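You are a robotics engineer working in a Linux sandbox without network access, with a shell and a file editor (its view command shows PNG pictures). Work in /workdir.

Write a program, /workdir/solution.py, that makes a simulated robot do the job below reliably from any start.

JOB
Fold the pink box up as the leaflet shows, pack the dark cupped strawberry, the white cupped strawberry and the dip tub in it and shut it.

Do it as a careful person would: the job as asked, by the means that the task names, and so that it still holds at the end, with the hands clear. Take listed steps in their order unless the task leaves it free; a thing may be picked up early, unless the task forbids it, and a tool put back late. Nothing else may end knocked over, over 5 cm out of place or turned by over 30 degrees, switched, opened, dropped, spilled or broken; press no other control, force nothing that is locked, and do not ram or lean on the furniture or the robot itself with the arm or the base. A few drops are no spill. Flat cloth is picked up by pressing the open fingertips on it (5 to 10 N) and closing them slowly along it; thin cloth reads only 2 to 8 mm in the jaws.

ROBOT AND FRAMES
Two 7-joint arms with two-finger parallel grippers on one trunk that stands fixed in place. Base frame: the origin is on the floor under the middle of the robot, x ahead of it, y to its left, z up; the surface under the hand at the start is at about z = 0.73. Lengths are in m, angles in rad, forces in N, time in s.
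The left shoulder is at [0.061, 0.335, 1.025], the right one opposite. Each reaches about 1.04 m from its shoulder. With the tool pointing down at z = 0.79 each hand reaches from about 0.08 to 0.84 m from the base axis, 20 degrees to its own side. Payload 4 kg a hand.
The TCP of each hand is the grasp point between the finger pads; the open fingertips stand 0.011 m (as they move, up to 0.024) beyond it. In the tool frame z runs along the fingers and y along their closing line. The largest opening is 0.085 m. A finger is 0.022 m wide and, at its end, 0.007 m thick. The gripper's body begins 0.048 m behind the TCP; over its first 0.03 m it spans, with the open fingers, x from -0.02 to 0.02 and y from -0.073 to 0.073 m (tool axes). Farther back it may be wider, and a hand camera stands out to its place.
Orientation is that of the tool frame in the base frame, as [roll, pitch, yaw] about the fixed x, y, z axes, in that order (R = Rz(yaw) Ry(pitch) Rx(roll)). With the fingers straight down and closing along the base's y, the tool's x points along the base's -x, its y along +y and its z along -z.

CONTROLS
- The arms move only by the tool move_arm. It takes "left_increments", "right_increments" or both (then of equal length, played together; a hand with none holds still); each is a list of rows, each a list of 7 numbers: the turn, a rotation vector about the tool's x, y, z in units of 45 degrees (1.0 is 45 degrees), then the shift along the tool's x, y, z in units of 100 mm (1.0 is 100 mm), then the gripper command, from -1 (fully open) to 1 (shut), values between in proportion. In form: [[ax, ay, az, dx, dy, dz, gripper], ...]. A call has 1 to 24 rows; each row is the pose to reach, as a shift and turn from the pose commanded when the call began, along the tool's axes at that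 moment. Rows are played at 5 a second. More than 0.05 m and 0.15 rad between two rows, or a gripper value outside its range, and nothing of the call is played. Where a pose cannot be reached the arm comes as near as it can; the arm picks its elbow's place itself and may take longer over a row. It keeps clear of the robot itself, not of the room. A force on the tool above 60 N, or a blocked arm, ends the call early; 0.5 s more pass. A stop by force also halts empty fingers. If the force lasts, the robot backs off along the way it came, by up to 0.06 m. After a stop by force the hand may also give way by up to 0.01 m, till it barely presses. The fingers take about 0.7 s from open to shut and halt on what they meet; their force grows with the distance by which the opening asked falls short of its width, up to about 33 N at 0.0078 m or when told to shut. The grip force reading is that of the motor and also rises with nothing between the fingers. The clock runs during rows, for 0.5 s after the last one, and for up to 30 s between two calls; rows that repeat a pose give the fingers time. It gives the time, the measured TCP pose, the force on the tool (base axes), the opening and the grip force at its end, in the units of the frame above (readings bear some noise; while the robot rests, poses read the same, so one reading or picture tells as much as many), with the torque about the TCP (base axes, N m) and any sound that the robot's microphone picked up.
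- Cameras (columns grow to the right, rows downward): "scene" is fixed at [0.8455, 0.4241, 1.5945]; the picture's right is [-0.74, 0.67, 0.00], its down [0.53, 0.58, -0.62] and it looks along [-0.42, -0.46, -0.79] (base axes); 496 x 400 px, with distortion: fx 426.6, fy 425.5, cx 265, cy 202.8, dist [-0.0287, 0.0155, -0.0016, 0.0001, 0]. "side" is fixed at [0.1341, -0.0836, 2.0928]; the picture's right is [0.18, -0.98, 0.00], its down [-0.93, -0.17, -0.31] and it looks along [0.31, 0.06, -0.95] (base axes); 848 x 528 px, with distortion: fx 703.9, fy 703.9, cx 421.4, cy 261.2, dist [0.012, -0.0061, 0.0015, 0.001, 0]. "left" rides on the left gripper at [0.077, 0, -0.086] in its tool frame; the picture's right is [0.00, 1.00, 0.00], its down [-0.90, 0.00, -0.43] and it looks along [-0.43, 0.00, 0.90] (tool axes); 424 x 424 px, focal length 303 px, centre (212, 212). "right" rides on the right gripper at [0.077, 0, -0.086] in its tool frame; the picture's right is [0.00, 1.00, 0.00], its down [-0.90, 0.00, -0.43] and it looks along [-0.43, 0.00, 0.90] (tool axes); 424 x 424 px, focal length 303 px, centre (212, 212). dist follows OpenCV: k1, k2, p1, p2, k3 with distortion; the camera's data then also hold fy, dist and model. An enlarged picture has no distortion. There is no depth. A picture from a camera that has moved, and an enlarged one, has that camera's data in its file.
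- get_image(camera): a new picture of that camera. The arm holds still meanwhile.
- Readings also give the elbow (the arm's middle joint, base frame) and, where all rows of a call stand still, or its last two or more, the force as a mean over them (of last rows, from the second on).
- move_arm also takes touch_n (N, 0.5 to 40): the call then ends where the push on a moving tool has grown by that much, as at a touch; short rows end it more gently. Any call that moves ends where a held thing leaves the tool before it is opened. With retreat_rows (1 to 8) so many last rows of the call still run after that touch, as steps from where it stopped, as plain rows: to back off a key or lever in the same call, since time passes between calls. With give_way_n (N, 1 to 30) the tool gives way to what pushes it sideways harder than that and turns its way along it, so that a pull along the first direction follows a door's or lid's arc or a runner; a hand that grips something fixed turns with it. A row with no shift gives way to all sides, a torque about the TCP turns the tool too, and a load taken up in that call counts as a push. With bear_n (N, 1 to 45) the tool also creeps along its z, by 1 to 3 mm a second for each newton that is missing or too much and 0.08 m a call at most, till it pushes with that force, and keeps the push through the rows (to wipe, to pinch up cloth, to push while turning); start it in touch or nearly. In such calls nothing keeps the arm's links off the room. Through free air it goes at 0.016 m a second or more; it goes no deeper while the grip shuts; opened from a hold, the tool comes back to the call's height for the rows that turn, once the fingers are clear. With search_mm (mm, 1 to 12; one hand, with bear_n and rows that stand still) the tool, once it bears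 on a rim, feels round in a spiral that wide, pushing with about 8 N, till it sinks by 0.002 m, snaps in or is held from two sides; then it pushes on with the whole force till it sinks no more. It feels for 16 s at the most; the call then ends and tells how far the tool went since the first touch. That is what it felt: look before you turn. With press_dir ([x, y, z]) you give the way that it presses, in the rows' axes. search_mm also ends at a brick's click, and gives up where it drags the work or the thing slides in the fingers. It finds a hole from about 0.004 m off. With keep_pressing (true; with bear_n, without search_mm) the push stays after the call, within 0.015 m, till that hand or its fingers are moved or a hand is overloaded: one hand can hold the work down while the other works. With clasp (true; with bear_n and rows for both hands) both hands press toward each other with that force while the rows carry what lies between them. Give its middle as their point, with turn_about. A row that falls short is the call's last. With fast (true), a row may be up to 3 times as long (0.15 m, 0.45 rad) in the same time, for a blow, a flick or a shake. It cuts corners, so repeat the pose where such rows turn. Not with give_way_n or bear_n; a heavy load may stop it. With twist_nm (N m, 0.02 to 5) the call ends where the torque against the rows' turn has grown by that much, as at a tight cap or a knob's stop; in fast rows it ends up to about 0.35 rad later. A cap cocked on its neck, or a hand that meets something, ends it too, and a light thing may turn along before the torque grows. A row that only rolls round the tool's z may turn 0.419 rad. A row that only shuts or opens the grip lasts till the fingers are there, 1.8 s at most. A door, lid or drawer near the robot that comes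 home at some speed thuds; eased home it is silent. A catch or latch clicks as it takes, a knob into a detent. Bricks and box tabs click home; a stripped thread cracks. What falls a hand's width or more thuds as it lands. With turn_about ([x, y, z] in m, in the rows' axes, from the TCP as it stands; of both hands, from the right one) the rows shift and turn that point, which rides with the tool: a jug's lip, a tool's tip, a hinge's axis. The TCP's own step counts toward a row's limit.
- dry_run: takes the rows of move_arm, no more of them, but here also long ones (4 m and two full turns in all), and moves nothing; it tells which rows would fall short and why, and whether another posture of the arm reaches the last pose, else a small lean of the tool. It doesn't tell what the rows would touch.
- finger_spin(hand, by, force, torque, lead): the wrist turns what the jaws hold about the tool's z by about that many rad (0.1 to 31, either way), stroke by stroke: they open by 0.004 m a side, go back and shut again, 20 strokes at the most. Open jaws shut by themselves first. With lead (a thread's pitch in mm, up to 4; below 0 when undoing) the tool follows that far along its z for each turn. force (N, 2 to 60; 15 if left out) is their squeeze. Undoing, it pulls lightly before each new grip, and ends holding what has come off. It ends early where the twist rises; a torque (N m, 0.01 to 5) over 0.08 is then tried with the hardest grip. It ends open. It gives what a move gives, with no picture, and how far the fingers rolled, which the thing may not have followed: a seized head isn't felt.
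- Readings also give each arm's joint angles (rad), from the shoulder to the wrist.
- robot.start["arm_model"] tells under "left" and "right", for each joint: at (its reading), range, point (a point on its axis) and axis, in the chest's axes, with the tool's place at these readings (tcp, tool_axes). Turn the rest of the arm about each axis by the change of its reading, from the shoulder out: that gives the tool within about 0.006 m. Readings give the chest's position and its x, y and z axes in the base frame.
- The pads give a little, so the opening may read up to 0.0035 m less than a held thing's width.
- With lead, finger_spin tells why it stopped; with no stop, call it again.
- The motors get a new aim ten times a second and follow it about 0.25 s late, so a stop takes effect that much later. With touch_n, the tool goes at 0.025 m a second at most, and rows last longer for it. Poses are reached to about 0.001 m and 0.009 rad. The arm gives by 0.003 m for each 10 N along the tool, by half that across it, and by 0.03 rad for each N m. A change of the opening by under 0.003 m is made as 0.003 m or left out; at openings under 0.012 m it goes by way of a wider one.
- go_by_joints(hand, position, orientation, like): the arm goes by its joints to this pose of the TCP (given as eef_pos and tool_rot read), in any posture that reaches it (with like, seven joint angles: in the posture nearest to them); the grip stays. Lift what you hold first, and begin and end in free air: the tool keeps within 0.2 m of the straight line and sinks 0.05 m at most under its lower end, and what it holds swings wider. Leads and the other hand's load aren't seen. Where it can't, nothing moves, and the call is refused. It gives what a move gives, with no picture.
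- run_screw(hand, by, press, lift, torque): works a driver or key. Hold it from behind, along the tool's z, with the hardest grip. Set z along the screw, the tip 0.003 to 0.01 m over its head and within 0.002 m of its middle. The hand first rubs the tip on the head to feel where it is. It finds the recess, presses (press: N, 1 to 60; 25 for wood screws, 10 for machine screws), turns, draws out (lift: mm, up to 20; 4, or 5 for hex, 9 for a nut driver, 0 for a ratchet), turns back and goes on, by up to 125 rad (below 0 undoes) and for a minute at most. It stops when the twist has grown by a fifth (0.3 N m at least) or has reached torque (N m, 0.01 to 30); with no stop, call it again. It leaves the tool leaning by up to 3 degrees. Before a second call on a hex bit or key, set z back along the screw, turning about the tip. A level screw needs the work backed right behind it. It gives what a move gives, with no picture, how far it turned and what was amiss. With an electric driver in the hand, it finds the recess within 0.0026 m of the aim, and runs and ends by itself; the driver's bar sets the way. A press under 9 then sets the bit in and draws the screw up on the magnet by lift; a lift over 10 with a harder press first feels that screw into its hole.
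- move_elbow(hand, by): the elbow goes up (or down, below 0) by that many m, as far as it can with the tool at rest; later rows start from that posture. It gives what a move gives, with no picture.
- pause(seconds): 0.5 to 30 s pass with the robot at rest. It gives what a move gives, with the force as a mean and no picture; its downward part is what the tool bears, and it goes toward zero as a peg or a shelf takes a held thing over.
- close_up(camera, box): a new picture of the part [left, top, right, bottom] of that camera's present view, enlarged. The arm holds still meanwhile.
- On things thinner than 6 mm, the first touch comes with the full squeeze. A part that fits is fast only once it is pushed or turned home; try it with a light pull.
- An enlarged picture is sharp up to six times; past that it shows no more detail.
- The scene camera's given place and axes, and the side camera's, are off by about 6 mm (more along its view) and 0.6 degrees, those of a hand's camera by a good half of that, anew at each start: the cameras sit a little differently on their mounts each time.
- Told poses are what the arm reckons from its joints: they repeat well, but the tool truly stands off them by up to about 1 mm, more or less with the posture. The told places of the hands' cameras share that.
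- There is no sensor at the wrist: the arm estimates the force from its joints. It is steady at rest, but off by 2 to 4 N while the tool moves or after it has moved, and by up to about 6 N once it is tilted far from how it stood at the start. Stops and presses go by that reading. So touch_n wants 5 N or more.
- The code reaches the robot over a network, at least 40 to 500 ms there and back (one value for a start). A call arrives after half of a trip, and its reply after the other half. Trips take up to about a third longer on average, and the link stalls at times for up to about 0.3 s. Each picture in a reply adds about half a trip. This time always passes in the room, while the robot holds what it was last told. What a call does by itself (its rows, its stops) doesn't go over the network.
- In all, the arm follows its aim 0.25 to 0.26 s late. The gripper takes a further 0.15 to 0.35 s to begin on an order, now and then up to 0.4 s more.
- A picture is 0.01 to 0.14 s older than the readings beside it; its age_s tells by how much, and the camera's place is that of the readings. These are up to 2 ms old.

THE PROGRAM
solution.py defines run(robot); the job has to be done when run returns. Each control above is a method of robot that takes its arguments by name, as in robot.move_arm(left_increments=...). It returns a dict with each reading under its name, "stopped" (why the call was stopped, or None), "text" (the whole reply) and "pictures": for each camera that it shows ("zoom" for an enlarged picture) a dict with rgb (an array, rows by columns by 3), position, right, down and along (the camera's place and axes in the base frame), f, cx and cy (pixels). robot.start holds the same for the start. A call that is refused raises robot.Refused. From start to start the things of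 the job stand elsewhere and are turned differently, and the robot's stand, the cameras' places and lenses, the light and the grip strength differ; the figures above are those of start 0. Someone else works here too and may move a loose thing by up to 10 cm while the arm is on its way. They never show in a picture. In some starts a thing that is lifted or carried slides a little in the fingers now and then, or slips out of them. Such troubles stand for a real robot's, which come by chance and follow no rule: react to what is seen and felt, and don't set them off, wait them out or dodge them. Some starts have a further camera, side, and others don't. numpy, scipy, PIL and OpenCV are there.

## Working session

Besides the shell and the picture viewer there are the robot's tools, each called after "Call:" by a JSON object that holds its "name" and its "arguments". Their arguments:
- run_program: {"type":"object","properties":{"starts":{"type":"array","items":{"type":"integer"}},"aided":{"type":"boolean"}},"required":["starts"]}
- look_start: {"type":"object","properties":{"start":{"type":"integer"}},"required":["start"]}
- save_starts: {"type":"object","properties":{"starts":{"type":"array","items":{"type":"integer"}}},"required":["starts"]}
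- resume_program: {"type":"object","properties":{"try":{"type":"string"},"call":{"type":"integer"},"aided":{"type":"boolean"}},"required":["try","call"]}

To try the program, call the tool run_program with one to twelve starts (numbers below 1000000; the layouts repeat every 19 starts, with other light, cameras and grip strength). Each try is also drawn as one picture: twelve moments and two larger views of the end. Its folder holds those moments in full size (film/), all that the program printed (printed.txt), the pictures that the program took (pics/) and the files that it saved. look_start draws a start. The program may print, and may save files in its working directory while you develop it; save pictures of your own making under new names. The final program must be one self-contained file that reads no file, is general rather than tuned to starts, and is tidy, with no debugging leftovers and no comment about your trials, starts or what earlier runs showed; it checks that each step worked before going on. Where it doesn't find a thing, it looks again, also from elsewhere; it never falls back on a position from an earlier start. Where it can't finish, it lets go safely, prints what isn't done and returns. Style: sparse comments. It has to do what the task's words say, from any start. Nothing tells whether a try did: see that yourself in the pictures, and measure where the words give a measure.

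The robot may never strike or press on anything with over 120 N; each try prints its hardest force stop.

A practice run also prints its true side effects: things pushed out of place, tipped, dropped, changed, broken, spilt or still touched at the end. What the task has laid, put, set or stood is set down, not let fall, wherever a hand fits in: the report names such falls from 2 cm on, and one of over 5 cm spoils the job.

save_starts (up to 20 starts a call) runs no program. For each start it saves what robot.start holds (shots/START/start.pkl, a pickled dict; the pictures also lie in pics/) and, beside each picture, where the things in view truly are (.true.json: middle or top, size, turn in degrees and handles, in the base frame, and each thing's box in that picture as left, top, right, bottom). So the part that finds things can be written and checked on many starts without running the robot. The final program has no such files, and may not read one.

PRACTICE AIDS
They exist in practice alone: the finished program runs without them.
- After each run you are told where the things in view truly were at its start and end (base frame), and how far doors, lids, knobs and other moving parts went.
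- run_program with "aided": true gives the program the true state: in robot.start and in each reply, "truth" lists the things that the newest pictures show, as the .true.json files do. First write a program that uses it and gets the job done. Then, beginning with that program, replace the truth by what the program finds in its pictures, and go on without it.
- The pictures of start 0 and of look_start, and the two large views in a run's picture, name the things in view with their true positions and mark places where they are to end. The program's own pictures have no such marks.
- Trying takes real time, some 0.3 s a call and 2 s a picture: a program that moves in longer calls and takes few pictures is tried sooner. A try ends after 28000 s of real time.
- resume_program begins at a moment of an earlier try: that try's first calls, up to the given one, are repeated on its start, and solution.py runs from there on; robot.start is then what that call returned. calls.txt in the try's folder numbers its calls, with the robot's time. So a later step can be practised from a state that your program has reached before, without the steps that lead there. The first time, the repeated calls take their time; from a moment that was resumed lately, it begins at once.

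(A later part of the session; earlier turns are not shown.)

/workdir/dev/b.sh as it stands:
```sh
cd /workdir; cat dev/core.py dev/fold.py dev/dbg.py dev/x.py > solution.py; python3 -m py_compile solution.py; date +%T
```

Call:
{"name": "run_program", "arguments": {"starts": [0], "aided": true}}

```text
start 0: the program ran to its end; ended at 531 s after 242 calls; force stops 0; side effects: none; picture: runs/051_start0/film.png
truly, at the start (base frame, m): pink box middle [0.491, 0.044, 0.731], turned 12.0 degrees; dark cupped strawberry middle [0.613, -0.218, 0.752], turned 55.0 degrees; pink box inside top [0.491, 0.045, 0.733], turned 12.0 degrees; white cupped strawberry middle [0.573, -0.275, 0.752], turned 55.0 degrees; dip tub middle [0.533, -0.333, 0.749], turned -35.0 degrees; pink box back wall middle [0.47, 0.143, 0.731], turned to -0.0 degrees (shut 90.0, open 0.0); pink box left back ear middle [0.357, 0.118, 0.731], turned to 0.0 degrees (shut 90.0, open 0.0); pink box left side middle [0.377, 0.02, 0.731], turned to -0.0 degrees (shut 90.0, open 0.0); pink box lid middle [0.45, 0.237, 0.731], turned to 0.0 degrees (shut 90.0, open 0.0); pink box right back ear middle [0.584, 0.166, 0.731], turned to 0.0 degrees (shut 90.0, open 0.0); pink box left lid wing middle [0.346, 0.218, 0.731], turned to 0.0 degrees (shut 90.0, open 0.0); pink box right side middle [0.605, 0.068, 0.731], turned to 0.0 degrees (shut 90.0, open 0.0); pink box front wall middle [0.512, -0.055, 0.731], turned to -0.0 degrees (shut 90.0, open 0.0); order tray middle [0.573, -0.276, 0.735], turned -35.0 degrees; pink box left front ear middle [0.399, -0.08, 0.731], turned to -0.0 degrees (shut 90.0, open 0.0); pink box right lid wing middle [0.553, 0.262, 0.731], turned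 to 0.0 degrees (shut 90.0, open 0.0)
truly, at the end (base frame, m): pink box middle [0.493, 0.036, 0.731], turned 11.0 degrees; dark cupped strawberry middle [0.546, 0.049, 0.751], turned 101.0 degrees; pink box inside top [0.493, 0.038, 0.733], turned 11.0 degrees; white cupped strawberry middle [0.44, 0.03, 0.751], turned 101.0 degrees; dip tub middle [0.494, 0.04, 0.748], turned 11.0 degrees; order tray middle [0.573, -0.276, 0.735], turned -35.0 degrees; pink box back wall middle [0.479, 0.111, 0.756], turned to 90.5 degrees (shut 90.0, open 0.0); pink box left back ear middle [0.417, 0.096, 0.756], turned to 90.0 degrees (shut 90.0, open 0.0); pink box right back ear middle [0.542, 0.12, 0.756], turned to 90.0 degrees (shut 90.0, open 0.0); pink box left front ear middle [0.446, -0.047, 0.756], turned to 89.6 degrees (shut 90.0, open 0.0); pink box wall top middle [0.507, -0.036, 0.781], turned to 89.5 degrees (shut 90.0, open 0.0); pink box lid middle [0.492, 0.041, 0.779], turned to 90.6 degrees (shut 90.0, open 0.0); pink box front wall middle [0.507, -0.039, 0.756], turned to 89.4 degrees (shut 90.0, open 0.0); pink box inner wall middle [0.506, -0.032, 0.756], turned to 89.7 degrees (shut 90.0, open 0.0); pink box lid flap middle [0.506, -0.029, 0.758], turned to 89.7 degrees (shut 90.0, open 0.0); pink box left lid wing middle [0.407, 0.022, 0.76], turned to 88.0 degrees (shut 90.0, open 0.0)
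truly, parts that move: pink box back wall turns from 90 (shut) to 0 (open) degrees: -0 at the start, -0.2 to 90.5 on the way, 90.5 at the end; pink box left back ear turns from 90 (shut) to 0 (open) degrees: 0 at the start, -72.4 to 158.6 on the way, 90 at the end; pink box left side turns from 90 (shut) to 0 (open) degrees: -0 at the start, -0 to 159 on the way, 90.7 at the end; pink box lid turns from 90 (shut) to 0 (open) degrees: 0 at the start, -1.2 to 90.6 on the way, 90.6 at the end; pink box right back ear turns from 90 (shut) to 0 (open) degrees: 0 at the start, -68 to 156.7 on the way, 90 at the end; pink box left lid wing turns from 90 (shut) to 0 (open) degrees: 0 at the start, 0 to 99.7 on the way, 88 at the end; pink box right side turns from 90 (shut) to 0 (open) degrees: 0 at the start, 0 to 157.7 on the way, 90.2 at the end; pink box front wall turns from 90 (shut) to 0 (open) degrees: -0 at the start, -0 to 90.5 on the way, 89.4 at the end
.3 -0.5] [-90.  224.2   1.4]
lifted [-8.8 -1.2  0.7] [-75.9 225.   30.5]
bent [-4.5 -0.7  2.1] [-62.6 224.   34.1]
edge 41.0 [ 5.4 -0.3  0.6] [ 90.5 224.4   2.9]
lifted [ 8.5 -0.7  0.3] [ 75.7 224.6  33.3]
bent [ 2.9 -0.4  2.2] [ 62.4 224.6  35.4]
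hold [-2.8 -0.7 45.7] [-24.2 190.5   5.8]
wings 321.5 iw=89 lbe=90 lfe=90 llw=48 ls=91 rbe=90 rlw=49 rs=91 box [-0.2  0.8] -0.3
edge 39.7 [-0.   7.5  4. ] [ 40.4 271.2   3.3]
lifted [ 1.  10.3  3.7] [ 41.3 257.5  31. ]
bent [ 0.6 -0.   3.4] [ 40.5 218.9  17.5]
hold [-0.7  0.6 40.3] [  0.4 -34.6   6.6]
flap 355.7 fw=89 iw=89 lbe=90 lfe=90 ls=91 lf=88 rbe=90 rfe=90 rs=91 wt=90 box [-0.6 -0.9] -0.1
l4 bw=45 fw=89 iw=89 lbe=90 lfe=90 ls=91 lf=88 rbe=90 rfe=90 rs=91 wt=90 box [ 0.1 -0.3] -0.3 [0]
[-1.2 -1.4 -2. ] [ -0.3 249.3 199.5]
open 410.2 fw=89 iw=89 lfe=90 llw=48 ls=91 l=16 lf=88 rfe=90 rlw=49 rs=91 wt=90 box [ 0.1 -0.6] -0.3
item 412.6 fw=89 iw=89 lfe=90 llw=48 l=16 lf=88 rfe=90 rlw=49 rs=91 wt=90 box [142.5 249.8] -43.7
item 414.0 fw=89 iw=89 lfe=90 llw=48 l=16 lf=88 rfe=90 rlw=49 rs=91 wt=90 box [142.5 249.8] -43.7
open 430.9 fw=89 iw=89 lfe=90 llw=48 ls=91 l=16 lf=88 rfe=90 rlw=49 rs=91 wt=90 box [0. 0.] 0.0
item 433.4 fw=89 iw=89 lfe=90 llw=48 l=16 lf=88 rfe=90 rlw=49 rs=91 wt=90 box [212.2 249.8] -43.7
item 434.9 fw=89 iw=89 lfe=90 llw=48 l=16 lf=88 rfe=90 rlw=49 rs=91 wt=90 box [212.2 249.8] -43.7
open 451.9 fw=89 iw=89 lfe=90 llw=48 ls=91 l=16 lf=88 rfe=90 rlw=49 rs=91 wt=90 box [0. 0.] 0.0
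item 454.6 bw=45 fw=89 iw=89 lfe=90 llw=48 l=16 lf=88 rfe=90 rlw=49 wt=90 box [282.8 250.5] -43.8
item 456.1 bw=45 fw=89 iw=89 lfe=90 llw=48 l=16 lf=88 rfe=90 rlw=49 wt=90 box [282.8 250.5] -43.8
packed 472.6 fw=89 iw=89 lfe=90 llw=48 ls=91 l=16 lf=88 rfe=90 rlw=49 rs=91 wt=90 box [0. 0.] 0.0
t5 bw=90 lbe=90 lfe=90 llw=98 ls=91 l=44 lf=88 rbe=90 rfe=90 rlw=101 rs=91 wt=90 box [ 0.9 -5.2] -0.1 [0]
     [ 4.2 -0.9  2.6] [ 89.1   1.9 107.3] [-2.7  3.7 -0.1] [-89.2   0.9 106.3]
tucked 500.9 fw=89 iw=89 lfe=90 llw=89 ls=91 l=59 lf=88 rfe=90 rlw=89 rs=91 wt=90 box [ 0.9 -6. ] -0.0
s2 bw=90 fw=90 iw=90 lfe=90 llw=89 ls=91 l=66 lf=97 rfe=90 rlw=88 wt=90 box [0.7 0.4] -0.2 [0]
     [-1.2  1.7  2.4] [-0.4 -8.8 88.2] [ 1.2 -2.8 -0.5] [  1.2 -72.6  52.9]
s6 bw=90 fw=89 iw=90 lfe=90 llw=88 ls=91 l=91 lf=90 rfe=90 rlw=88 wt=90 box [ 0.8 -0.5] -0.4 [0]
     [-0.5  0.2  4. ] [ -0.2 -18.2  53.3] [-0.2  1.7 -1.9] [   0.4 -109.3   53.1]
shut 528.1 fw=89 iw=90 lfe=90 llw=88 ls=91 l=91 lf=90 rfe=90 rlw=88 rs=90 wt=90 box [ 0.7 -0.4] -0.1
```

```bash
cd /workdir; head -60 runs/051_start0/printed.txt | cut -c1-170
```

```text
cal 6.7  box [ 0. -0.] -0.1
cal 15.1  box [0. 0.] 0.0
cal 18.6  box [-0. -0.] 0.0
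cal 22.1  box [0. 0.] 0.0
cal 28.2  box [-0.  0.] 0.1
cal 31.7  box [0. 0.] 0.0
cal 35.1  box [0. 0.] 0.0
cal 38.6  box [0. 0.] 0.0
hold [-3.   0.3 41.1] [-14.7 -39.8   6.2]
held 57.6  box [ 0.2 -0. ] 0.0
edge 48.5 [-3.7 -0.6  2.3] [-102.5   35.2    3.1]
lifted [-7.7  0.2  2.5] [-85.3  35.9  38.9]
bent [-4.4  1.4 10.8] [-33.1  34.   16.8]
hold [-1.7  2.3 41.4] [ 15.8 -39.8   6.6]
held 89.3 lbe=-39 lfe=-39 ls=92 box [ 0.3 -0.3] -0.3
edge 48.1 [ 5.  -1.1 -0.1] [102.1  34.9   3.2]
lifted [ 8.5 -1.   1. ] [83.9 35.4 39.6]
bent [ 1.6 -0.   7.8] [35.  34.9 16.6]
hold [-1.9  0.2 40.3] [  1.  -41.    6.4]
sides 120.2 lbe=-39 lfe=-39 ls=92 rbe=-33 rfe=-33 rs=90 box [-0.7 -0.7] 0.3
bears 153.8 lbe=90 lfe=-39 ls=85 rbe=90 rfe=-33 rs=82 box [0.  0.3] -0.1
bears 158.5 lbe=90 lfe=-39 ls=85 rbe=90 rfe=-33 rs=82 box [-0.3 -0.1] -0.2
hold [-2.1  1.5 49. ] [ 0.1 30.9  6.5]
swap 165.7 lbe=90 lfe=-39 ls=85 rbe=90 rfe=-33 rs=82 box [ 0.2 -0.2] 0.2
fears 197.9 lbe=90 lfe=90 ls=85 rbe=90 rfe=90 rs=82 box [0. 0.] 0.0
nudged 210.6 lbe=90 lfe=90 ls=92 rbe=90 rfe=90 rs=91 box [-0.3 -0.1] -0.3
edge 102.54081632743373 [ 1.6 -2.4  1.7] [   1.3 -138.     2.5]
front fw=45 lbe=90 lfe=90 ls=92 rbe=90 rfe=90 rs=91 box [0.1 0.3] 0.0 [0]
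   >> 264.7 heard: click, click
rolled 269.9 fw=89 iw=89 lbe=90 lfe=90 ls=92 rbe=90 rfe=90 rs=91 wt=90 box [0.1 0.3] 0.0
rolled 274.9 fw=89 iw=89 lfe=90 ls=92 rfe=90 rs=91 wt=90 box [ 0.  -0.1] 0.0
hold [-0.5 -1.  43.7] [ 16.  159.6   5.7]
lidheld 282.8 iw=89 lbe=90 ls=92 rbe=90 rs=91 wt=90 box [0. 0.] 0.0
edge 40.5 [-4.9 -2.3 -0.5] [-90.  224.2   1.4]
lifted [-8.8 -1.2  0.7] [-75.9 225.   30.5]
bent [-4.5 -0.7  2.1] [-62.6 224.   34.1]
edge 41.0 [ 5.4 -0.3  0.6] [ 90.5 224.4   2.9]
lifted [ 8.5 -0.7  0.3] [ 75.7 224.6  33.3]
bent [ 2.9 -0.4  2.2] [ 62.4 224.6  35.4]
hold [-2.8 -0.7 45.7] [-24.2 190.5   5.8]
wings 321.5 iw=89 lbe=90 lfe=90 llw=48 ls=91 rbe=90 rlw=49 rs=91 box [-0.2  0.8] -0.3
edge 39.7 [-0.   7.5  4. ] [ 40.4 271.2   3.3]
lifted [ 1.  10.3  3.7] [ 41.3 257.5  31. ]
bent [ 0.6 -0.   3.4] [ 40.5 218.9  17.5]
hold [-0.7  0.6 40.3] [  0.4 -34.6   6.6]
flap 355.7 fw=89 iw=89 lbe=90 lfe=90 ls=91 lf=88 rbe=90 rfe=90 rs=91 wt=90 box [-0.6 -0.9] -0.1
l4 bw=45 fw=89 iw=89 lbe=90 lfe=90 ls=91 lf=88 rbe=90 rfe=90 rs=91 wt=90 box [ 0.1 -0.3] -0.3 [0]
[-1.2 -1.4 -2. ] [ -0.3 249.3 199.5]
open 410.2 fw=89 iw=89 lfe=90 llw=48 ls=91 l=16 lf=88 rfe=90 rlw=49 rs=91 wt=90 box [ 0.1 -0.6] -0.3
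item 412.6 fw=89 iw=89 lfe=90 llw=48 l=16 lf=88 rfe=90 rlw=49 rs=91 wt=90 box [142.5 249.8] -43.7
item 414.0 fw=89 iw=89 lfe=90 llw=48 l=16 lf=88 rfe=90 rlw=49 rs=91 wt=90 box [142.5 249.8] -43.7
open 430.9 fw=89 iw=89 lfe=90 llw=48 ls=91 l=16 lf=88 rfe=90 rlw=49 rs=91 wt=90 box [0. 0.] 0.0
item 433.4 fw=89 iw=89 lfe=90 llw=48 l=16 lf=88 rfe=90 rlw=49 rs=91 wt=90 box [212.2 249.8] -43.7
item 434.9 fw=89 iw=89 lfe=90 llw=48 l=16 lf=88 rfe=90 rlw=49 rs=91 wt=90 box [212.2 249.8] -43.7
open 451.9 fw=89 iw=89 lfe=90 llw=48 ls=91 l=16 lf=88 rfe=90 rlw=49 rs=91 wt=90 box [0. 0.] 0.0
item 454.6 bw=45 fw=89 iw=89 lfe=90 llw=48 l=16 lf=88 rfe=90 rlw=49 wt=90 box [282.8 250.5] -43.8
item 456.1 bw=45 fw=89 iw=89 lfe=90 llw=48 l=16 lf=88 rfe=90 rlw=49 wt=90 box [282.8 250.5] -43.8
packed 472.6 fw=89 iw=89 lfe=90 llw=48 ls=91 l=16 lf=88 rfe=90 rlw=49 rs=91 wt=90 box [0. 0.] 0.0
t5 bw=90 lbe=90 lfe=90 llw=98 ls=91 l=44 lf=88 rbe=90 rfe=90 rlw=101 rs=91 wt=90 box [ 0.9 -5.2] -0.1 [0]
     [ 4.2 -0.9  2.6] [ 89.1   1.9 107.3] [-2.7  3.7 -0.1] [-89.2   0.9 106.3]
```

View /workdir/runs/051_start0/film.png

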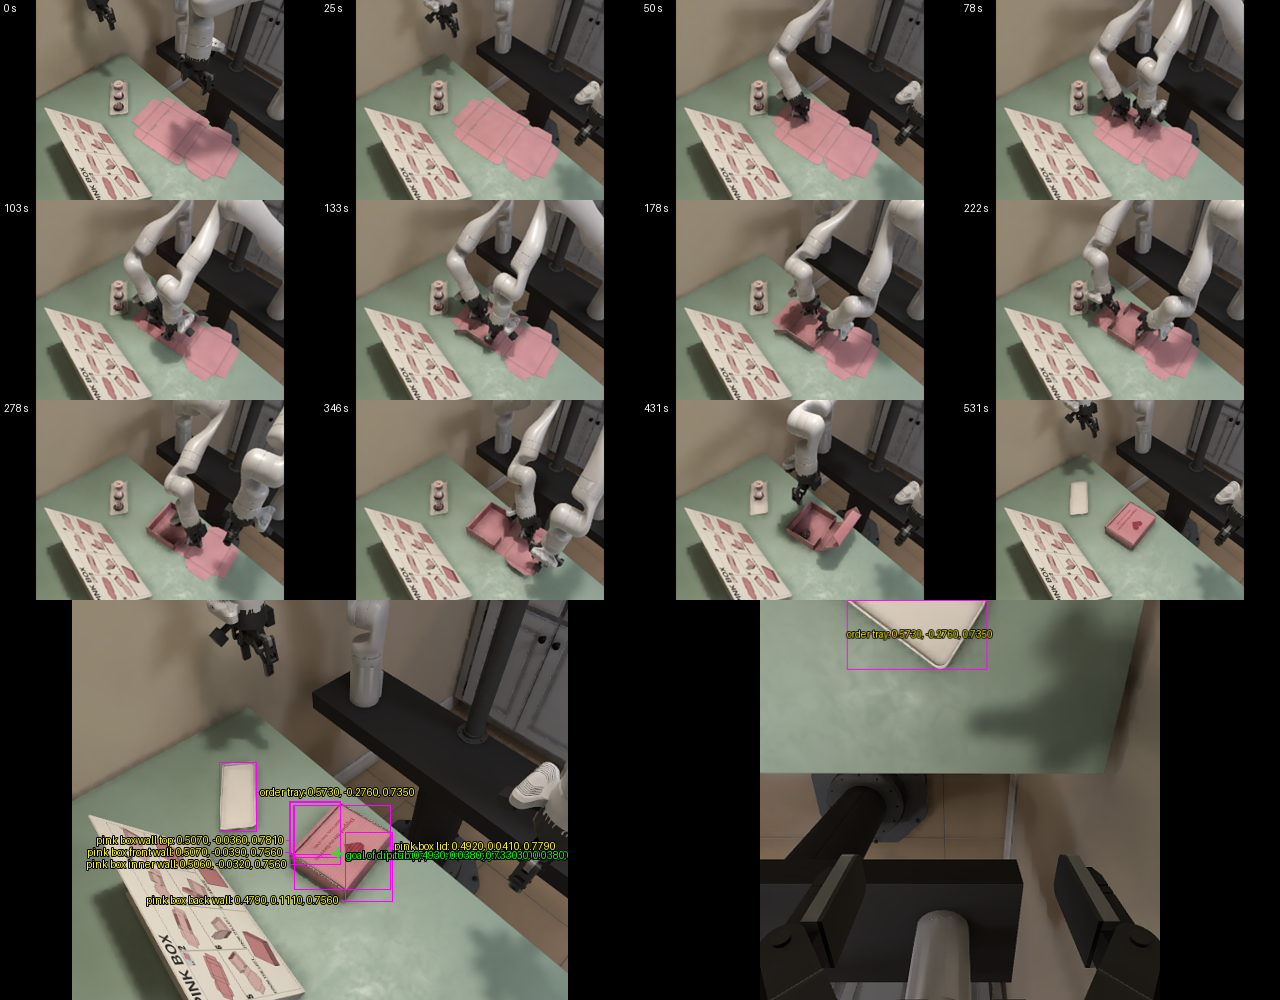

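```bash
cd /workdir && cat >> dev/dbg.py <<'EOF'
import builtins
def print(*a):
    with open('log.txt','a') as f: builtins.print(*a,file=f)
EOF
sh dev/b.sh
```

```text
02:19:59
```

Call:
{"name": "run_program", "arguments": {"starts": [3,13,2,5], "aided": true}}

```text
start 3: the program crashed; ended at 96 s after 65 calls; force stops 1, the hardest at 60 N; side effects: none; picture: runs/052_start3/film.png
truly, at the start (base frame, m): pink box middle [0.559, 0.074, 0.731], turned 25.0 degrees; dark cupped strawberry middle [0.537, -0.188, 0.752], turned 90.0 degrees; pink box inside top [0.558, 0.076, 0.733], turned 25.0 degrees; white cupped strawberry middle [0.537, -0.258, 0.752], turned 90.0 degrees; dip tub middle [0.538, -0.328, 0.749], turned 0.0 degrees; pink box back wall middle [0.516, 0.166, 0.731], turned to -0.0 degrees (shut 90.0, open 0.0); pink box left back ear middle [0.411, 0.116, 0.731], turned to 0.0 degrees (shut 90.0, open 0.0); pink box right back ear middle [0.621, 0.215, 0.731], turned to 0.0 degrees (shut 90.0, open 0.0); pink box left side middle [0.454, 0.025, 0.731], turned to 0.0 degrees (shut 90.0, open 0.0); pink box lid middle [0.475, 0.253, 0.731], turned to -0.0 degrees (shut 90.0, open 0.0); pink box right side middle [0.664, 0.124, 0.731], turned to 0.0 degrees (shut 90.0, open 0.0); pink box front wall middle [0.602, -0.017, 0.731], turned to -0.0 degrees (shut 90.0, open 0.0); pink box left lid wing middle [0.378, 0.211, 0.731], turned to 0.0 degrees (shut 90.0, open 0.0); order tray middle [0.538, -0.258, 0.735], turned 0.0 degrees; pink box right lid wing middle [0.569, 0.301, 0.731], turned to 0.0 degrees (shut 90.0, open 0.0); pink box wall top middle [0.614, -0.043, 0.731], turned to -0.0 degrees (shut 90.0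, open 0.0)
truly, at the end (base frame, m): pink box middle [0.57, 0.08, 0.732], turned 25.0 degrees; dark cupped strawberry middle [0.537, -0.188, 0.752], turned 90.0 degrees; pink box inside top [0.569, 0.082, 0.733], turned 25.0 degrees; white cupped strawberry middle [0.537, -0.258, 0.752], turned 90.0 degrees; dip tub middle [0.538, -0.328, 0.749], turned 0.0 degrees; pink box left side middle [0.465, 0.031, 0.732], turned to -0.0 degrees (shut 90.0, open 0.0); pink box left back ear middle [0.422, 0.122, 0.732], turned to 0.0 degrees (shut 90.0, open 0.0); pink box back wall middle [0.527, 0.172, 0.732], turned to -0.0 degrees (shut 90.0, open 0.0); pink box left front ear middle [0.509, -0.062, 0.732], turned to 0.0 degrees (shut 90.0, open 0.0); pink box front wall middle [0.613, -0.011, 0.732], turned to 0.0 degrees (shut 90.0, open 0.0); pink box left lid wing middle [0.389, 0.216, 0.732], turned to -0.0 degrees (shut 90.0, open 0.0); pink box wall top middle [0.625, -0.036, 0.732], turned to -0.0 degrees (shut 90.0, open 0.0); pink box lid middle [0.486, 0.259, 0.732], turned to 0.0 degrees (shut 90.0, open 0.0); pink box right side middle [0.675, 0.13, 0.732], turned to 0.0 degrees (shut 90.0, open 0.0); pink box inner wall middle [0.637, -0.061, 0.732], turned to -0.0 degrees (shut 90.0, open 0.0); pink box right back ear middle [0.632, 0.221, 0.732], turned to 0.0 degrees (shut 90.0, open 0.0)
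truly, parts that move: pink box back wall turns from 90 (shut) to 0 (open) degrees: -0 at the start, -0 to -0 on the way, -0 at the end; pink box left back ear turns from 90 (shut) to 0 (open) degrees: 0 at the start, 0 to 0 on the way, 0 at the end; pink box right back ear turns from 90 (shut) to 0 (open) degrees: 0 at the start, 0 to 0 on the way, 0 at the end; pink box left side turns from 90 (shut) to 0 (open) degrees: 0 at the start, 0 to 0 on the way, -0 at the end; pink box lid turns from 90 (shut) to 0 (open) degrees: -0 at the start, -0 to -0 on the way, 0 at the end; pink box right side turns from 90 (shut) to 0 (open) degrees: 0 at the start, 0 to 0 on the way, 0 at the end; pink box front wall turns from 90 (shut) to 0 (open) degrees: -0 at the start, -0 to -0 on the way, 0 at the end; pink box left lid wing turns from 90 (shut) to 0 (open) degrees: 0 at the start, 0 to 0 on the way, -0 at the end
Traceback (most recent call last):
  File "solution.py", line 461, in run
    for su in (1,-1): turn_ear(arms,box,'left',su,1,90)
                      ~~~~~~~~^^^^^^^^^^^^^^^^^^^^^^^^^
  File "solution.py", line 208, in turn_ear
    assert arms.move(touch_n=10, **{h: [at(-75)]})
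           ~~~~~~~~~^^^^^^^^^^^^^^^^^^^^^^^^^^^^^^
AssertionError

start 13: the program ran to its end; ended at 630 s after 246 calls; force stops 13, the hardest at 72 N; side effects: none; picture: runs/052_start13/film.png
truly, at the start (base frame, m): pink box middle [0.445, -0.084, 0.731], turned -12.0 degrees; dark cupped strawberry middle [0.453, -0.358, 0.752], turned -9.0 degrees; pink box inside top [0.445, -0.082, 0.733], turned -12.0 degrees; white cupped strawberry middle [0.384, -0.346, 0.752], turned -9.0 degrees; dip tub middle [0.315, -0.335, 0.749], turned -99.0 degrees; pink box left side middle [0.332, -0.059, 0.731], turned to 0.0 degrees (shut 90.0, open 0.0); pink box left back ear middle [0.353, 0.04, 0.731], turned to 0.0 degrees (shut 90.0, open 0.0); pink box back wall middle [0.467, 0.015, 0.731], turned to -0.0 degrees (shut 90.0, open 0.0); pink box left front ear middle [0.31, -0.159, 0.731], turned to -0.0 degrees (shut 90.0, open 0.0); pink box front wall middle [0.423, -0.183, 0.731], turned to -0.0 degrees (shut 90.0, open 0.0); order tray middle [0.384, -0.347, 0.735], turned -99.0 degrees; pink box wall top middle [0.417, -0.21, 0.731], turned to -0.0 degrees (shut 90.0, open 0.0); pink box left lid wing middle [0.385, 0.135, 0.731], turned to 0.0 degrees (shut 90.0, open 0.0); pink box inner wall middle [0.412, -0.237, 0.731], turned to 0.0 degrees (shut 90.0, open 0.0); pink box right side middle [0.559, -0.108, 0.731], turned to 0.0 degrees (shut 90.0, open 0.0); pink box lid middle [0.487, 0.109, 0.731], turned to 0.0 degrees (shut 90.0, open 0.0)
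truly, at the end (base frame, m): pink box middle [0.429, -0.094, 0.731], turned -15.0 degrees; dark cupped strawberry middle [0.482, -0.107, 0.751], turned -106.0 degrees; pink box inside top [0.43, -0.093, 0.733], turned -15.0 degrees; white cupped strawberry middle [0.378, -0.078, 0.751], turned -106.0 degrees; dip tub middle [0.429, -0.092, 0.748], turned 164.0 degrees; order tray middle [0.384, -0.347, 0.735], turned -99.0 degrees; pink box inner wall middle [0.388, -0.245, 0.735], turned to -1.3 degrees (shut 90.0, open 0.0); pink box wall top middle [0.395, -0.219, 0.732], turned to 6.6 degrees (shut 90.0, open 0.0); pink box front wall middle [0.402, -0.192, 0.732], turned to 0.2 degrees (shut 90.0, open 0.0); pink box right front ear middle [0.514, -0.224, 0.732], turned to 0.1 degrees (shut 90.0, open 0.0); pink box lid flap middle [0.506, 0.184, 0.732], turned to 0.4 degrees (shut 90.0, open 0.0); pink box left front ear middle [0.29, -0.162, 0.732], turned to 0.0 degrees (shut 90.0, open 0.0); pink box left lid wing middle [0.381, 0.127, 0.732], turned to 0.9 degrees (shut 90.0, open 0.0); pink box right side middle [0.541, -0.125, 0.732], turned to 0.4 degrees (shut 90.0, open 0.0); pink box lid middle [0.482, 0.096, 0.731], turned to -0.0 degrees (shut 90.0, open 0.0); pink box left side middle [0.317, -0.063, 0.732], turned to 0.3 degrees (shut 90.0, open 0.0)
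truly, parts that move: pink box left side turns from 90 (shut) to 0 (open) degrees: 0 at the start, 0 to 0.4 on the way, 0.3 at the end; pink box left back ear turns from 90 (shut) to 0 (open) degrees: 0 at the start, 0 to 0.3 on the way, 0.2 at the end; pink box back wall turns from 90 (shut) to 0 (open) degrees: -0 at the start, -0.1 to 0.3 on the way, 0 at the end; pink box left front ear turns from 90 (shut) to 0 (open) degrees: -0 at the start, -0 to 0.1 on the way, 0 at the end; pink box front wall turns from 90 (shut) to 0 (open) degrees: -0 at the start, -0 to 0.7 on the way, 0.2 at the end; pink box wall top turns from 90 (shut) to 0 (open) degrees: -0 at the start, -0.7 to 6.6 on the way, 6.6 at the end; pink box left lid wing turns from 90 (shut) to 0 (open) degrees: 0 at the start, 0 to 1 on the way, 0.9 at the end; pink box inner wall turns from 90 (shut) to 0 (open) degrees: 0 at the start, -1.6 to 0 on the way, -1.3 at the end

start 2: the program ran to its end; ended at 570 s after 248 calls; force stops 3, the hardest at 67 N; side effects: none; picture: runs/052_start2/film.png
truly, at the start (base frame, m): pink box middle [0.351, 0.08, 0.731], turned 2.0 degrees; dark cupped strawberry middle [0.318, -0.324, 0.752], turned -175.0 degrees; pink box inside top [0.351, 0.082, 0.733], turned 2.0 degrees; white cupped strawberry middle [0.387, -0.318, 0.752], turned -175.0 degrees; dip tub middle [0.457, -0.312, 0.749], turned 95.0 degrees; pink box front wall middle [0.355, -0.021, 0.731], turned to -0.0 degrees (shut 90.0, open 0.0); pink box wall top middle [0.356, -0.049, 0.731], turned to -0.0 degrees (shut 90.0, open 0.0); pink box inner wall middle [0.357, -0.077, 0.731], turned to -0.0 degrees (shut 90.0, open 0.0); pink box right front ear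 middle [0.471, -0.018, 0.731], turned to -0.0 degrees (shut 90.0, open 0.0); pink box left front ear middle [0.239, -0.027, 0.731], turned to -0.0 degrees (shut 90.0, open 0.0); pink box right side middle [0.467, 0.084, 0.731], turned to 0.0 degrees (shut 90.0, open 0.0); pink box left side middle [0.235, 0.076, 0.731], turned to 0.0 degrees (shut 90.0, open 0.0); order tray middle [0.387, -0.318, 0.735], turned 95.0 degrees; pink box back wall middle [0.348, 0.181, 0.731], turned to -0.0 degrees (shut 90.0, open 0.0); pink box right back ear middle [0.463, 0.185, 0.731], turned to 0.0 degrees (shut 90.0, open 0.0); pink box left back ear middle [0.232, 0.176, 0.731], turned to 0.0 degrees (shut 90.0, open 0.0)
truly, at the end (base frame, m): pink box middle [0.384, 0.054, 0.731], turned -9.0 degrees; dark cupped strawberry middle [0.436, 0.05, 0.751], turned 82.0 degrees; pink box inside top [0.384, 0.056, 0.733], turned -9.0 degrees; white cupped strawberry middle [0.33, 0.065, 0.751], turned 81.0 degrees; dip tub middle [0.384, 0.057, 0.748], turned -8.0 degrees; pink box lid flap middle [0.406, 0.198, 0.904], turned to 91.5 degrees (shut 90.0, open 0.0); pink box lid middle [0.405, 0.192, 0.831], turned to 27.9 degrees (shut 90.0, open 0.0); pink box left lid wing middle [0.306, 0.193, 0.839], turned to 56.6 degrees (shut 90.0, open 0.0); order tray middle [0.387, -0.318, 0.735], turned 95.0 degrees; pink box right lid wing middle [0.498, 0.164, 0.839], turned to 57.4 degrees (shut 90.0, open 0.0); pink box back wall middle [0.398, 0.148, 0.748], turned to 41.1 degrees (shut 90.0, open 0.0); pink box left back ear middle [0.288, 0.165, 0.753], turned to -36.9 degrees (shut 90.0, open 0.0); pink box right back ear middle [0.463, 0.116, 0.76], turned to 89.9 degrees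 (shut 90.0, open 0.0); pink box inner wall middle [0.36, -0.101, 0.732], turned to 0.1 degrees (shut 90.0, open 0.0); pink box wall top middle [0.364, -0.074, 0.732], turned to -0.1 degrees (shut 90.0, open 0.0); pink box right front ear middle [0.439, -0.028, 0.761], turned to 89.9 degrees (shut 90.0, open 0.0)
truly, parts that move: pink box front wall turns from 90 (shut) to 0 (open) degrees: -0 at the start, -0 to 0.6 on the way, 0.3 at the end; pink box wall top turns from 90 (shut) to 0 (open) degrees: -0 at the start, -0.1 to 0.4 on the way, -0.1 at the end; pink box inner wall turns from 90 (shut) to 0 (open) degrees: -0 at the start, -0 to 0.6 on the way, 0.1 at the end; pink box right front ear turns from 90 (shut) to 0 (open) degrees: -0 at the start, -72.1 to 156.3 on the way, 89.9 at the end; pink box left front ear turns from 90 (shut) to 0 (open) degrees: -0 at the start, -76.2 to 159.9 on the way, 90.9 at the end; pink box right side turns from 90 (shut) to 0 (open) degrees: 0 at the start, 0 to 158.9 on the way, 79.7 at the end; pink box left side turns from 90 (shut) to 0 (open) degrees: 0 at the start, 0 to 160.2 on the way, 81.8 at the end; pink box back wall turns from 90 (shut) to 0 (open) degrees: -0 at the start, -0.2 to 88.8 on the way, 41.1 at the end

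start 5: the program crashed; ended at 181 s after 94 calls; force stops 1, the hardest at 70 N; side effects: berry box is still touched; picture: runs/052_start5/film.png
truly, at the start (base frame, m): pink box middle [0.458, 0.055, 0.731], turned -12.0 degrees; dark cupped strawberry middle [0.362, -0.172, 0.752], turned 173.0 degrees; pink box inside top [0.458, 0.056, 0.733], turned -12.0 degrees; white cupped strawberry middle [0.431, -0.181, 0.752], turned 173.0 degrees; dip tub middle [0.501, -0.189, 0.749], turned 83.0 degrees; pink box back wall middle [0.48, 0.154, 0.731], turned to -0.0 degrees (shut 90.0, open 0.0); order tray middle [0.431, -0.18, 0.735], turned 83.0 degrees; pink box left side middle [0.344, 0.08, 0.731], turned to 0.0 degrees (shut 90.0, open 0.0); pink box left back ear middle [0.366, 0.178, 0.731], turned to 0.0 degrees (shut 90.0, open 0.0); pink box right side middle [0.572, 0.03, 0.731], turned to 0.0 degrees (shut 90.0, open 0.0); pink box right back ear middle [0.593, 0.128, 0.731], turned to 0.0 degrees (shut 90.0, open 0.0); pink box front wall middle [0.436, -0.044, 0.731], turned to -0.0 degrees (shut 90.0, open 0.0); pink box lid middle [0.5, 0.248, 0.731], turned to 0.0 degrees (shut 90.0, open 0.0); pink box wall top middle [0.43, -0.071, 0.731], turned to -0.0 degrees (shut 90.0, open 0.0); pink box left front ear middle [0.323, -0.021, 0.731], turned to -0.0 degrees (shut 90.0, open 0.0); pink box left lid wing middle [0.397, 0.273, 0.731], turned to 0.0 degrees (shut 90.0, open 0.0)
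truly, at the end (base frame, m): pink box middle [0.459, 0.053, 0.731], turned -12.0 degrees; dark cupped strawberry middle [0.362, -0.172, 0.752], turned 173.0 degrees; pink box inside top [0.459, 0.055, 0.733], turned -12.0 degrees; white cupped strawberry middle [0.431, -0.181, 0.752], turned 173.0 degrees; dip tub middle [0.501, -0.189, 0.749], turned 83.0 degrees; pink box back wall middle [0.48, 0.152, 0.731], turned to 0.0 degrees (shut 90.0, open 0.0); pink box left side middle [0.345, 0.078, 0.734], turned to 5.7 degrees (shut 90.0, open 0.0); pink box right front ear middle [0.55, -0.072, 0.732], turned to 0.2 degrees (shut 90.0, open 0.0); pink box left back ear middle [0.367, 0.177, 0.734], turned to 0.0 degrees (shut 90.0, open 0.0); pink box right side middle [0.572, 0.028, 0.732], turned to 0.2 degrees (shut 90.0, open 0.0); pink box right back ear middle [0.593, 0.127, 0.732], turned to 0.5 degrees (shut 90.0, open 0.0); pink box front wall middle [0.437, -0.046, 0.732], turned to 0.1 degrees (shut 90.0, open 0.0); pink box lid middle [0.501, 0.246, 0.731], turned to -0.0 degrees (shut 90.0, open 0.0); pink box wall top middle [0.431, -0.073, 0.732], turned to -0.0 degrees (shut 90.0, open 0.0); pink box inner wall middle [0.425, -0.1, 0.732], turned to -0.0 degrees (shut 90.0, open 0.0); pink box left lid wing middle [0.398, 0.272, 0.732], turned to 0.0 degrees (shut 90.0, open 0.0)
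truly, parts that move: pink box back wall turns from 90 (shut) to 0 (open) degrees: -0 at the start, -0 to 0.2 on the way, 0 at the end; pink box left side turns from 90 (shut) to 0 (open) degrees: 0 at the start, 0 to 5.7 on the way, 5.7 at the end; pink box left back ear turns from 90 (shut) to 0 (open) degrees: 0 at the start, 0 to 0 on the way, 0 at the end; pink box right side turns from 90 (shut) to 0 (open) degrees: 0 at the start, 0 to 0.2 on the way, 0.2 at the end; pink box right back ear turns from 90 (shut) to 0 (open) degrees: 0 at the start, 0 to 0.5 on the way, 0.5 at the end; pink box front wall turns from 90 (shut) to 0 (open) degrees: -0 at the start, -0 to 0.1 on the way, 0.1 at the end; pink box lid turns from 90 (shut) to 0 (open) degrees: 0 at the start, -0.1 to 0 on the way, -0 at the end; pink box wall top turns from 90 (shut) to 0 (open) degrees: -0 at the start, -0 to -0 on the way, -0 at the end
Traceback (most recent call last):
  File "solution.py", line 467, in run
    for su in (-1,1): turn_ear(arms,box,'right',su,-1,270)
                      ~~~~~~~~^^^^^^^^^^^^^^^^^^^^^^^^^^^^
  File "solution.py", line 208, in turn_ear
    assert arms.move(touch_n=10, **{h: [at(-75)]})
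           ~~~~~~~~~^^^^^^^^^^^^^^^^^^^^^^^^^^^^^^
AssertionError
```

```bash
cd /workdir; for s in 3 13 2 5; do echo "== $s"; head -32 runs/052_start$s/log.txt | cut -c1-190 | grep -v '^cal'; done
```

```text
== 3
trim left [ 0.6 -4.   5.7]
hold [0.3 0.1 2.1] [ -7.    7.7 200.5]
held 35.1  box [-0.  -0.1] 0.1
   >> 37.1 stopped in row 5 (left hand): the force on the tool passed its limit at 60 N (the readings are from after the stop); the commanded pose is now the measured one
edge 46.3 [-3.4  1.4  4.7] [-100.3   34.2    3.6]
lifted [-0.3  1.2 -1.1] [-77.3  35.   36.4]
bent [0.4 2.2 1.4] [-72.8  34.7  41.6]
hold [-1.1  0.1  1.7] [ -7.2   7.1 198.6]
held 69.0  box [12.8  0.9] 0.2
edge -140.3 [0.3 2.  0.3] [-86.3  34.1  51.8]
lifted [0.5 2.1 0.2] [-86.3  34.1  51.8]
bent [0.5 2.2 0.3] [-86.3  34.1  51.8]
hold [-1.1  0.1  1.8] [-20.    6.3 198.6]
sides 90.8  box [0. 0.] 0.0
== 13
   >> 60.3 stopped in row 7 (right hand): the force on the tool passed its limit at 69 N (the readings are from after the stop); the commanded pose is now the measured one
   >> 61.6 stopped in row 2 (right hand): the force on the tool passed its limit at 71 N (the readings are from after the stop); the commanded pose is now the measured one
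hold [-1.7 -1.7  7.4] [-13.8 -41.3   7. ]
held 67.2  box [-0.5 -0.5] -0.2
edge 48.5 [-2.8 -0.1  6.8] [-102.5   34.7    3.2]
lifted [-1.  -2.1  0. ] [-79.4  35.7  37.4]
bent [-1.  -0.8  0.4] [-31.9  35.9  10.1]
   >> 98.3 stopped in row 7 (right hand): the force on the tool passed its limit at 64 N (the readings are from after the stop); the commanded pose is now the measured one
hold [ 1.2 -2.9 59.5] [ 15.9 -39.8   6.5]
   >> 100.7 stopped in row 2 (right hand): the force on the tool passed its limit at 60 N (the readings are from after the stop); the commanded pose is now the measured one
   >> 102.3 stopped in row 4 (right hand): the force on the tool passed its limit at 65 N (the readings are from after the stop); the commanded pose is now the measured one
held 102.3  box [ 2.5 -1.3] -1.4
edge 47.4 [ 4.  -0.8  1.3] [101.4  35.    3.3]
lifted [-0.1 -0.8 -0.4] [78.3 35.1 37. ]
bent [ 0.3 -1.4  0.5] [31.5 35.4 10.4]
   >> 133.5 stopped in row 7 (right hand): the force on the tool passed its limit at 68 N (the readings are from after the stop); the commanded pose is now the measured one
   >> 134.8 stopped in row 2 (right hand): the force on the tool passed its limit at 72 N (the readings are from after the stop); the commanded pose is now the measured one
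hold [ 0.7 -1.2  6.2] [  1.8 -38.9   7.2]
sides 137.2  box [-9.7 -2.6] 1.8
bears 173.5  box [-0.2  0.2] -0.2
bears 178.8  box [-1.2 -0.5] 0.1
hold [-3.  -0.9 45.7] [-0.3 31.3  6.9]
swap 186.9  box [ 0.3 -0.3] -0.1
fears 223.3  box [ 0.3 -0.1] -0.1
== 2
hold [-1.  -1.1 55.2] [-15.  -39.7   7.1]
held 60.2  box [0. 0.] 0.0
trim left [-1.5  1.4 -0. ]
edge 48.0 [-5.2 -1.   6.2] [-102.    34.5    3.2]
lifted [-9.5  1.   6.5] [-84.9  35.9  37.5]
bent [-5.3  2.2 15.5] [-32.3  33.8  15.8]
hold [-2.  -0.3 53.9] [ 14.8 -39.9   6.9]
trim left [ 1.7 -0.9 -1.2]
held 95.2 lbe=-42 lfe=-42 ls=93 box [ 1.6 -0.1] -0.7
edge 48.1 [5.4 2.6 3.1] [102.1  36.    3.3]
lifted [9.8 1.8 4. ] [84.9 36.5 39.1]
bent [ 5.2  2.5 11.4] [35.1 35.8 16.1]
hold [-1.7 -1.7 53.7] [ -0.4 -39.6   6.9]
sides 127.0 lbe=-42 lfe=-42 ls=93 rbe=-38 rfe=-38 rs=92 box [-0.6  0.7] 0.2
   >> 149.4 stopped in row 2 (right hand): the force on the tool passed its limit at 67 N (the readings are from after the stop); the commanded pose is now the measured one
bears 158.7 lbe=-33 lfe=-41 ls=93 rbe=90 rfe=-38 rs=84 box [ 30.7 -10.2] -12.9
bears 162.9 lbe=-33 lfe=-41 ls=93 rbe=90 rfe=-38 box [-0.  -0.1] -0.0
   >> 167.6 stopped in row 7 (left hand): the force on the tool passed its limit at 63 N (the readings are from after the stop); the commanded pose is now the measured one
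   >> 168.6 stopped in row 2 (left hand): the force on the tool passed its limit at 66 N (the readings are from after the stop); the commanded pose is now the measured one
hold [-0.1  4.4  5.3] [ 0.1 32.8  7.7]
swap 169.9 lbe=-33 lfe=-41 ls=93 rbe=90 rfe=-38 rs=84 box [-0.6  0.9] 0.1
fears 203.9 lbe=-33 lfe=91 ls=85 rbe=90 rfe=90 rs=84 box [ 0.4 -0.8] 0.2
nudged 217.2 lbe=-33 lfe=91 ls=92 rbe=90 rfe=90 rs=92 box [4.7 2. ] 1.3
edge 102.10556771203983 [ 1.4 -5.3  7.6] [  -0.2 -137.6    2.8]
== 5
   >> 5.9 the right upper arm leant on something, up to 55 N
   >> 5.9 hardest press of base, trunk or arm so far: 53 N
   >> 5.9 stopped in row 6 (right hand): the arm was blocked; the commanded pose is now the measured one
   >> 7.8 the right upper arm leant on something, up to 17 N
   >> 7.8 hardest press of base, trunk or arm so far: 53 N
   >> 7.8 stopped in row 2 (right hand): the arm was blocked; the commanded pose is now the measured one
   >> 9.2 the right upper arm leant on something, up to 19 N
   >> 9.2 hardest press of base, trunk or arm so far: 53 N
   >> 9.2 stopped in row 4 (right hand): the arm was blocked; the commanded pose is now the measured one
   >> 11.6 hardest press of base, trunk or arm so far: 53 N
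   >> 12.9 hardest press of base, trunk or arm so far: 53 N
   >> 18.6 hardest press of base, trunk or arm so far: 53 N
trim left [ 6.9 13.9  1.7]
   >> 23.1 hardest press of base, trunk or arm so far: 53 N
   >> 25.0 hardest press of base, trunk or arm so far: 53 N
   >> 26.6 hardest press of base, trunk or arm so far: 53 N
   >> 29.1 hardest press of base, trunk or arm so far: 53 N
trim left [-5.  -9.  19.9]
   >> 32.2 hardest press of base, trunk or arm so far: 53 N
trim right [ 4.4 -5.1 -0.1]
   >> 35.4 hardest press of base, trunk or arm so far: 53 N
   >> 36.4 hardest press of base, trunk or arm so far: 53 N
hold [-1.3 -0.5 49.2] [-11.7 -42.    6.5]
   >> 41.5 hardest press of base, trunk or arm so far: 53 N
```

```bash
cd /workdir && sed -n 1,40p runs/052_start3/calls.txt | cut -c1-200 | tr '\n' ';' ; echo; head -12 runs/052_start3/log.txt; python3 - <<'EOF'
from PIL import Image
a=Image.open('/workdir/runs/052_start3/film.png').crop((0,0,1280,600)); b=Image.open('/workdir/runs/052_start5/film.png').crop((0,0,1280,600))
m=Image.new('RGB',(1280,1200)); m.paste(a,(0,0)); m.paste(b,(0,600)); m.save('/workdir/view/m.png')
import pickle
d=pickle.load(open('/workdir/shots/5/start.pkl','rb'))
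print(d['text'][:1200]); print(d['arm_model'])
EOF
```

```text
1 3.4 s move_arm;2 6.0 s move_arm;3 6.2 s get_image;4 8.5 s move_arm;5 8.6 s get_image;6 9.7 s move_arm;7 9.8 s get_image;8 10.7 s move_arm;9 10.8 s get_image;10 11.7 s move_arm;11 17.7 s move_arm;12 17.8 s get_image;13 18.6 s move_arm;14 18.8 s get_image;15 19.6 s move_arm;16 19.8 s get_image;17 20.7 s move_arm;18 20.8 s get_image;19 23.4 s move_arm;20 24.6 s pause;21 25.9 s move_arm;22 27.5 s move_arm;23 28.3 s move_arm;24 33.7 s move_arm;25 35.1 s move_arm;26 35.4 s get_image;27 37.1 s move_arm;28 38.1 s move_arm;29 43.5 s move_arm;30 47.0 s move_arm;31 51.2 s move_arm;32 55.4 s move_arm;33 56.4 s move_arm;34 62.0 s pause;35 62.9 s move_arm;36 63.9 s move_arm;37 64.7 s move_arm;38 65.5 s move_arm;39 66.3 s move_arm;40 67.2 s move_arm;
cal 6.0  box [-0.  -0.1] 0.1
cal 8.5  box [0. 0.] 0.0
cal 9.7  box [0. 0.] 0.0
cal 10.7  box [0. 0.] 0.0
cal 17.7  box [0.  0.1] -0.1
cal 18.6  box [0. 0.] 0.0
cal 19.6  box [0. 0.] 0.0
cal 20.7  box [0. 0.] 0.0
trim left [ 0.6 -4.   5.7]
hold [0.3 0.1 2.1] [ -7.    7.7 200.5]
held 35.1  box [-0.  -0.1] 0.1
   >> 37.1 stopped in row 5 (left hand): the force on the tool passed its limit at 60 N (the readings are from after the stop); the commanded pose is now the measured one
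time: 0.0
left_eef_pos: [0.4481, 0.1021, 1.0332]
left_tool_rot: [-3.142, 0.0, 3.142]
left_contact_force: [0.0, 0.0, 0.0]
left_wrist_torque: [0.0, 0.0, 0.0]
left_opening: 0.0851
left_gripper_force: 0.1
left_joint angles: [0.185, 0.401, -0.51, 1.452, 0.195, 1.339, 2.435]
left_elbow: [0.22, 0.306, 1.413]
right_eef_pos: [0.4583, -0.2921, 1.0312]
right_tool_rot: [-3.141, 0.0, 3.141]
right_contact_force: [0.0, 0.0, 0.0]
right_wrist_torque: [0.0, 0.0, 0.0]
right_opening: 0.0851
right_gripper_force: 0.1
right_joint angles: [-0.621, 0.403, -1.019, 1.607, 0.351, 1.328, 2.695]
right_elbow: [0.1851, -0.4301, 1.414]
chest position: [0.0001, -0.0, 1.0246]
chest axes: [[1.0, 0.0, 0.0], [0.0, 1.0, 0.0], [0.0, 0.0, 1.0]]
{'left': {'at': [0.1857, 0.40073, -0.51051, 1.45246, 0.19635, 1.33937, 2.43508], 'range': [[-3.05433, 3.05433], [-2.19911, 2.19911], [-3.05433, 3.05433], [0.03491, 2.53073], [-3.05433, 3.05433], [-2.04204, 2.04204], [-3.05433, 3.05433]], 'point': [[0.06, 0.33, -0.1284], [0.061, 0.3353, 0.0], [0.1428, 0.3264, 0.1937], [0.2196, 0.3063, 0.3887], [0.3699, 0.1695, 0.3421], [0.4482, 0.1024, 0.3178], [0.448, 0.1021, 0.1503]], 'axis': [[0.0, 0.0, -1.0], [0.1846, 0.9828, 0.0], [0.3833, -0.072, 0.9208], [0.6033, 0.7744, -0.1906], [0.7397, -0.6327, -0.2292], [0.6498, 0.7601, -0.0007], [-0.0004, -0.0006, -1.0]], 'slides': [False, False, False, False, False, False, False], 'tcp': [0.448, 0.102, 0.0083], 'tool_axes': [[-1.0, 0.0008, 0.0004], [0.0008, 1.0, -0.0006], [-0.0004, -0.0006, -1.0]]}, 'right': {'at': [-0.62099, 0.403, -1.01857, 1.60797, 0.35099, 1.3282, 2.69444], 'range': [[-3.05433, 3.05433], [-2.19911, 2.19911], [-3.05433, 3.05433], [0.03491, 2.53073], [-3.05433, 3.05433], [-2.04204, 2.04204], [-3.05433, 3.05433]], 'point': [[0.06, -0.33, -0.1284], [0.0569, -0.3344, 0.0], [0.1203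, -0.3876, 0.1935], [0.1853, -0.43, 0.3892], [0.3656, -0.3368, 0.3413], [0.4583, -0.2922, 0.3159], [0.4582, -0.292, 0.1484]], 'axis': [[0.0, 0.0, 1.0], [0.5819, 0.8133, 0.0], [-0.319, 0.2282, -0.9199], [-0.3316, 0.8823, 0.3339], [-0.8753, -0.4198, 0.2399], [-0.4324, 0.9017, 0.0001], [-0.0003, -0.0003, 1.0]], 'slides': [False, False, False, False, False, False, False], 'tcp': [0.4583, -0.292, 0.0064], 'tool_axes': [[-1.0, 0.0001, -0.0003], [0.0001, 1.0, 0.0003], [0.0003, 0.0003, -1.0]]}}
```

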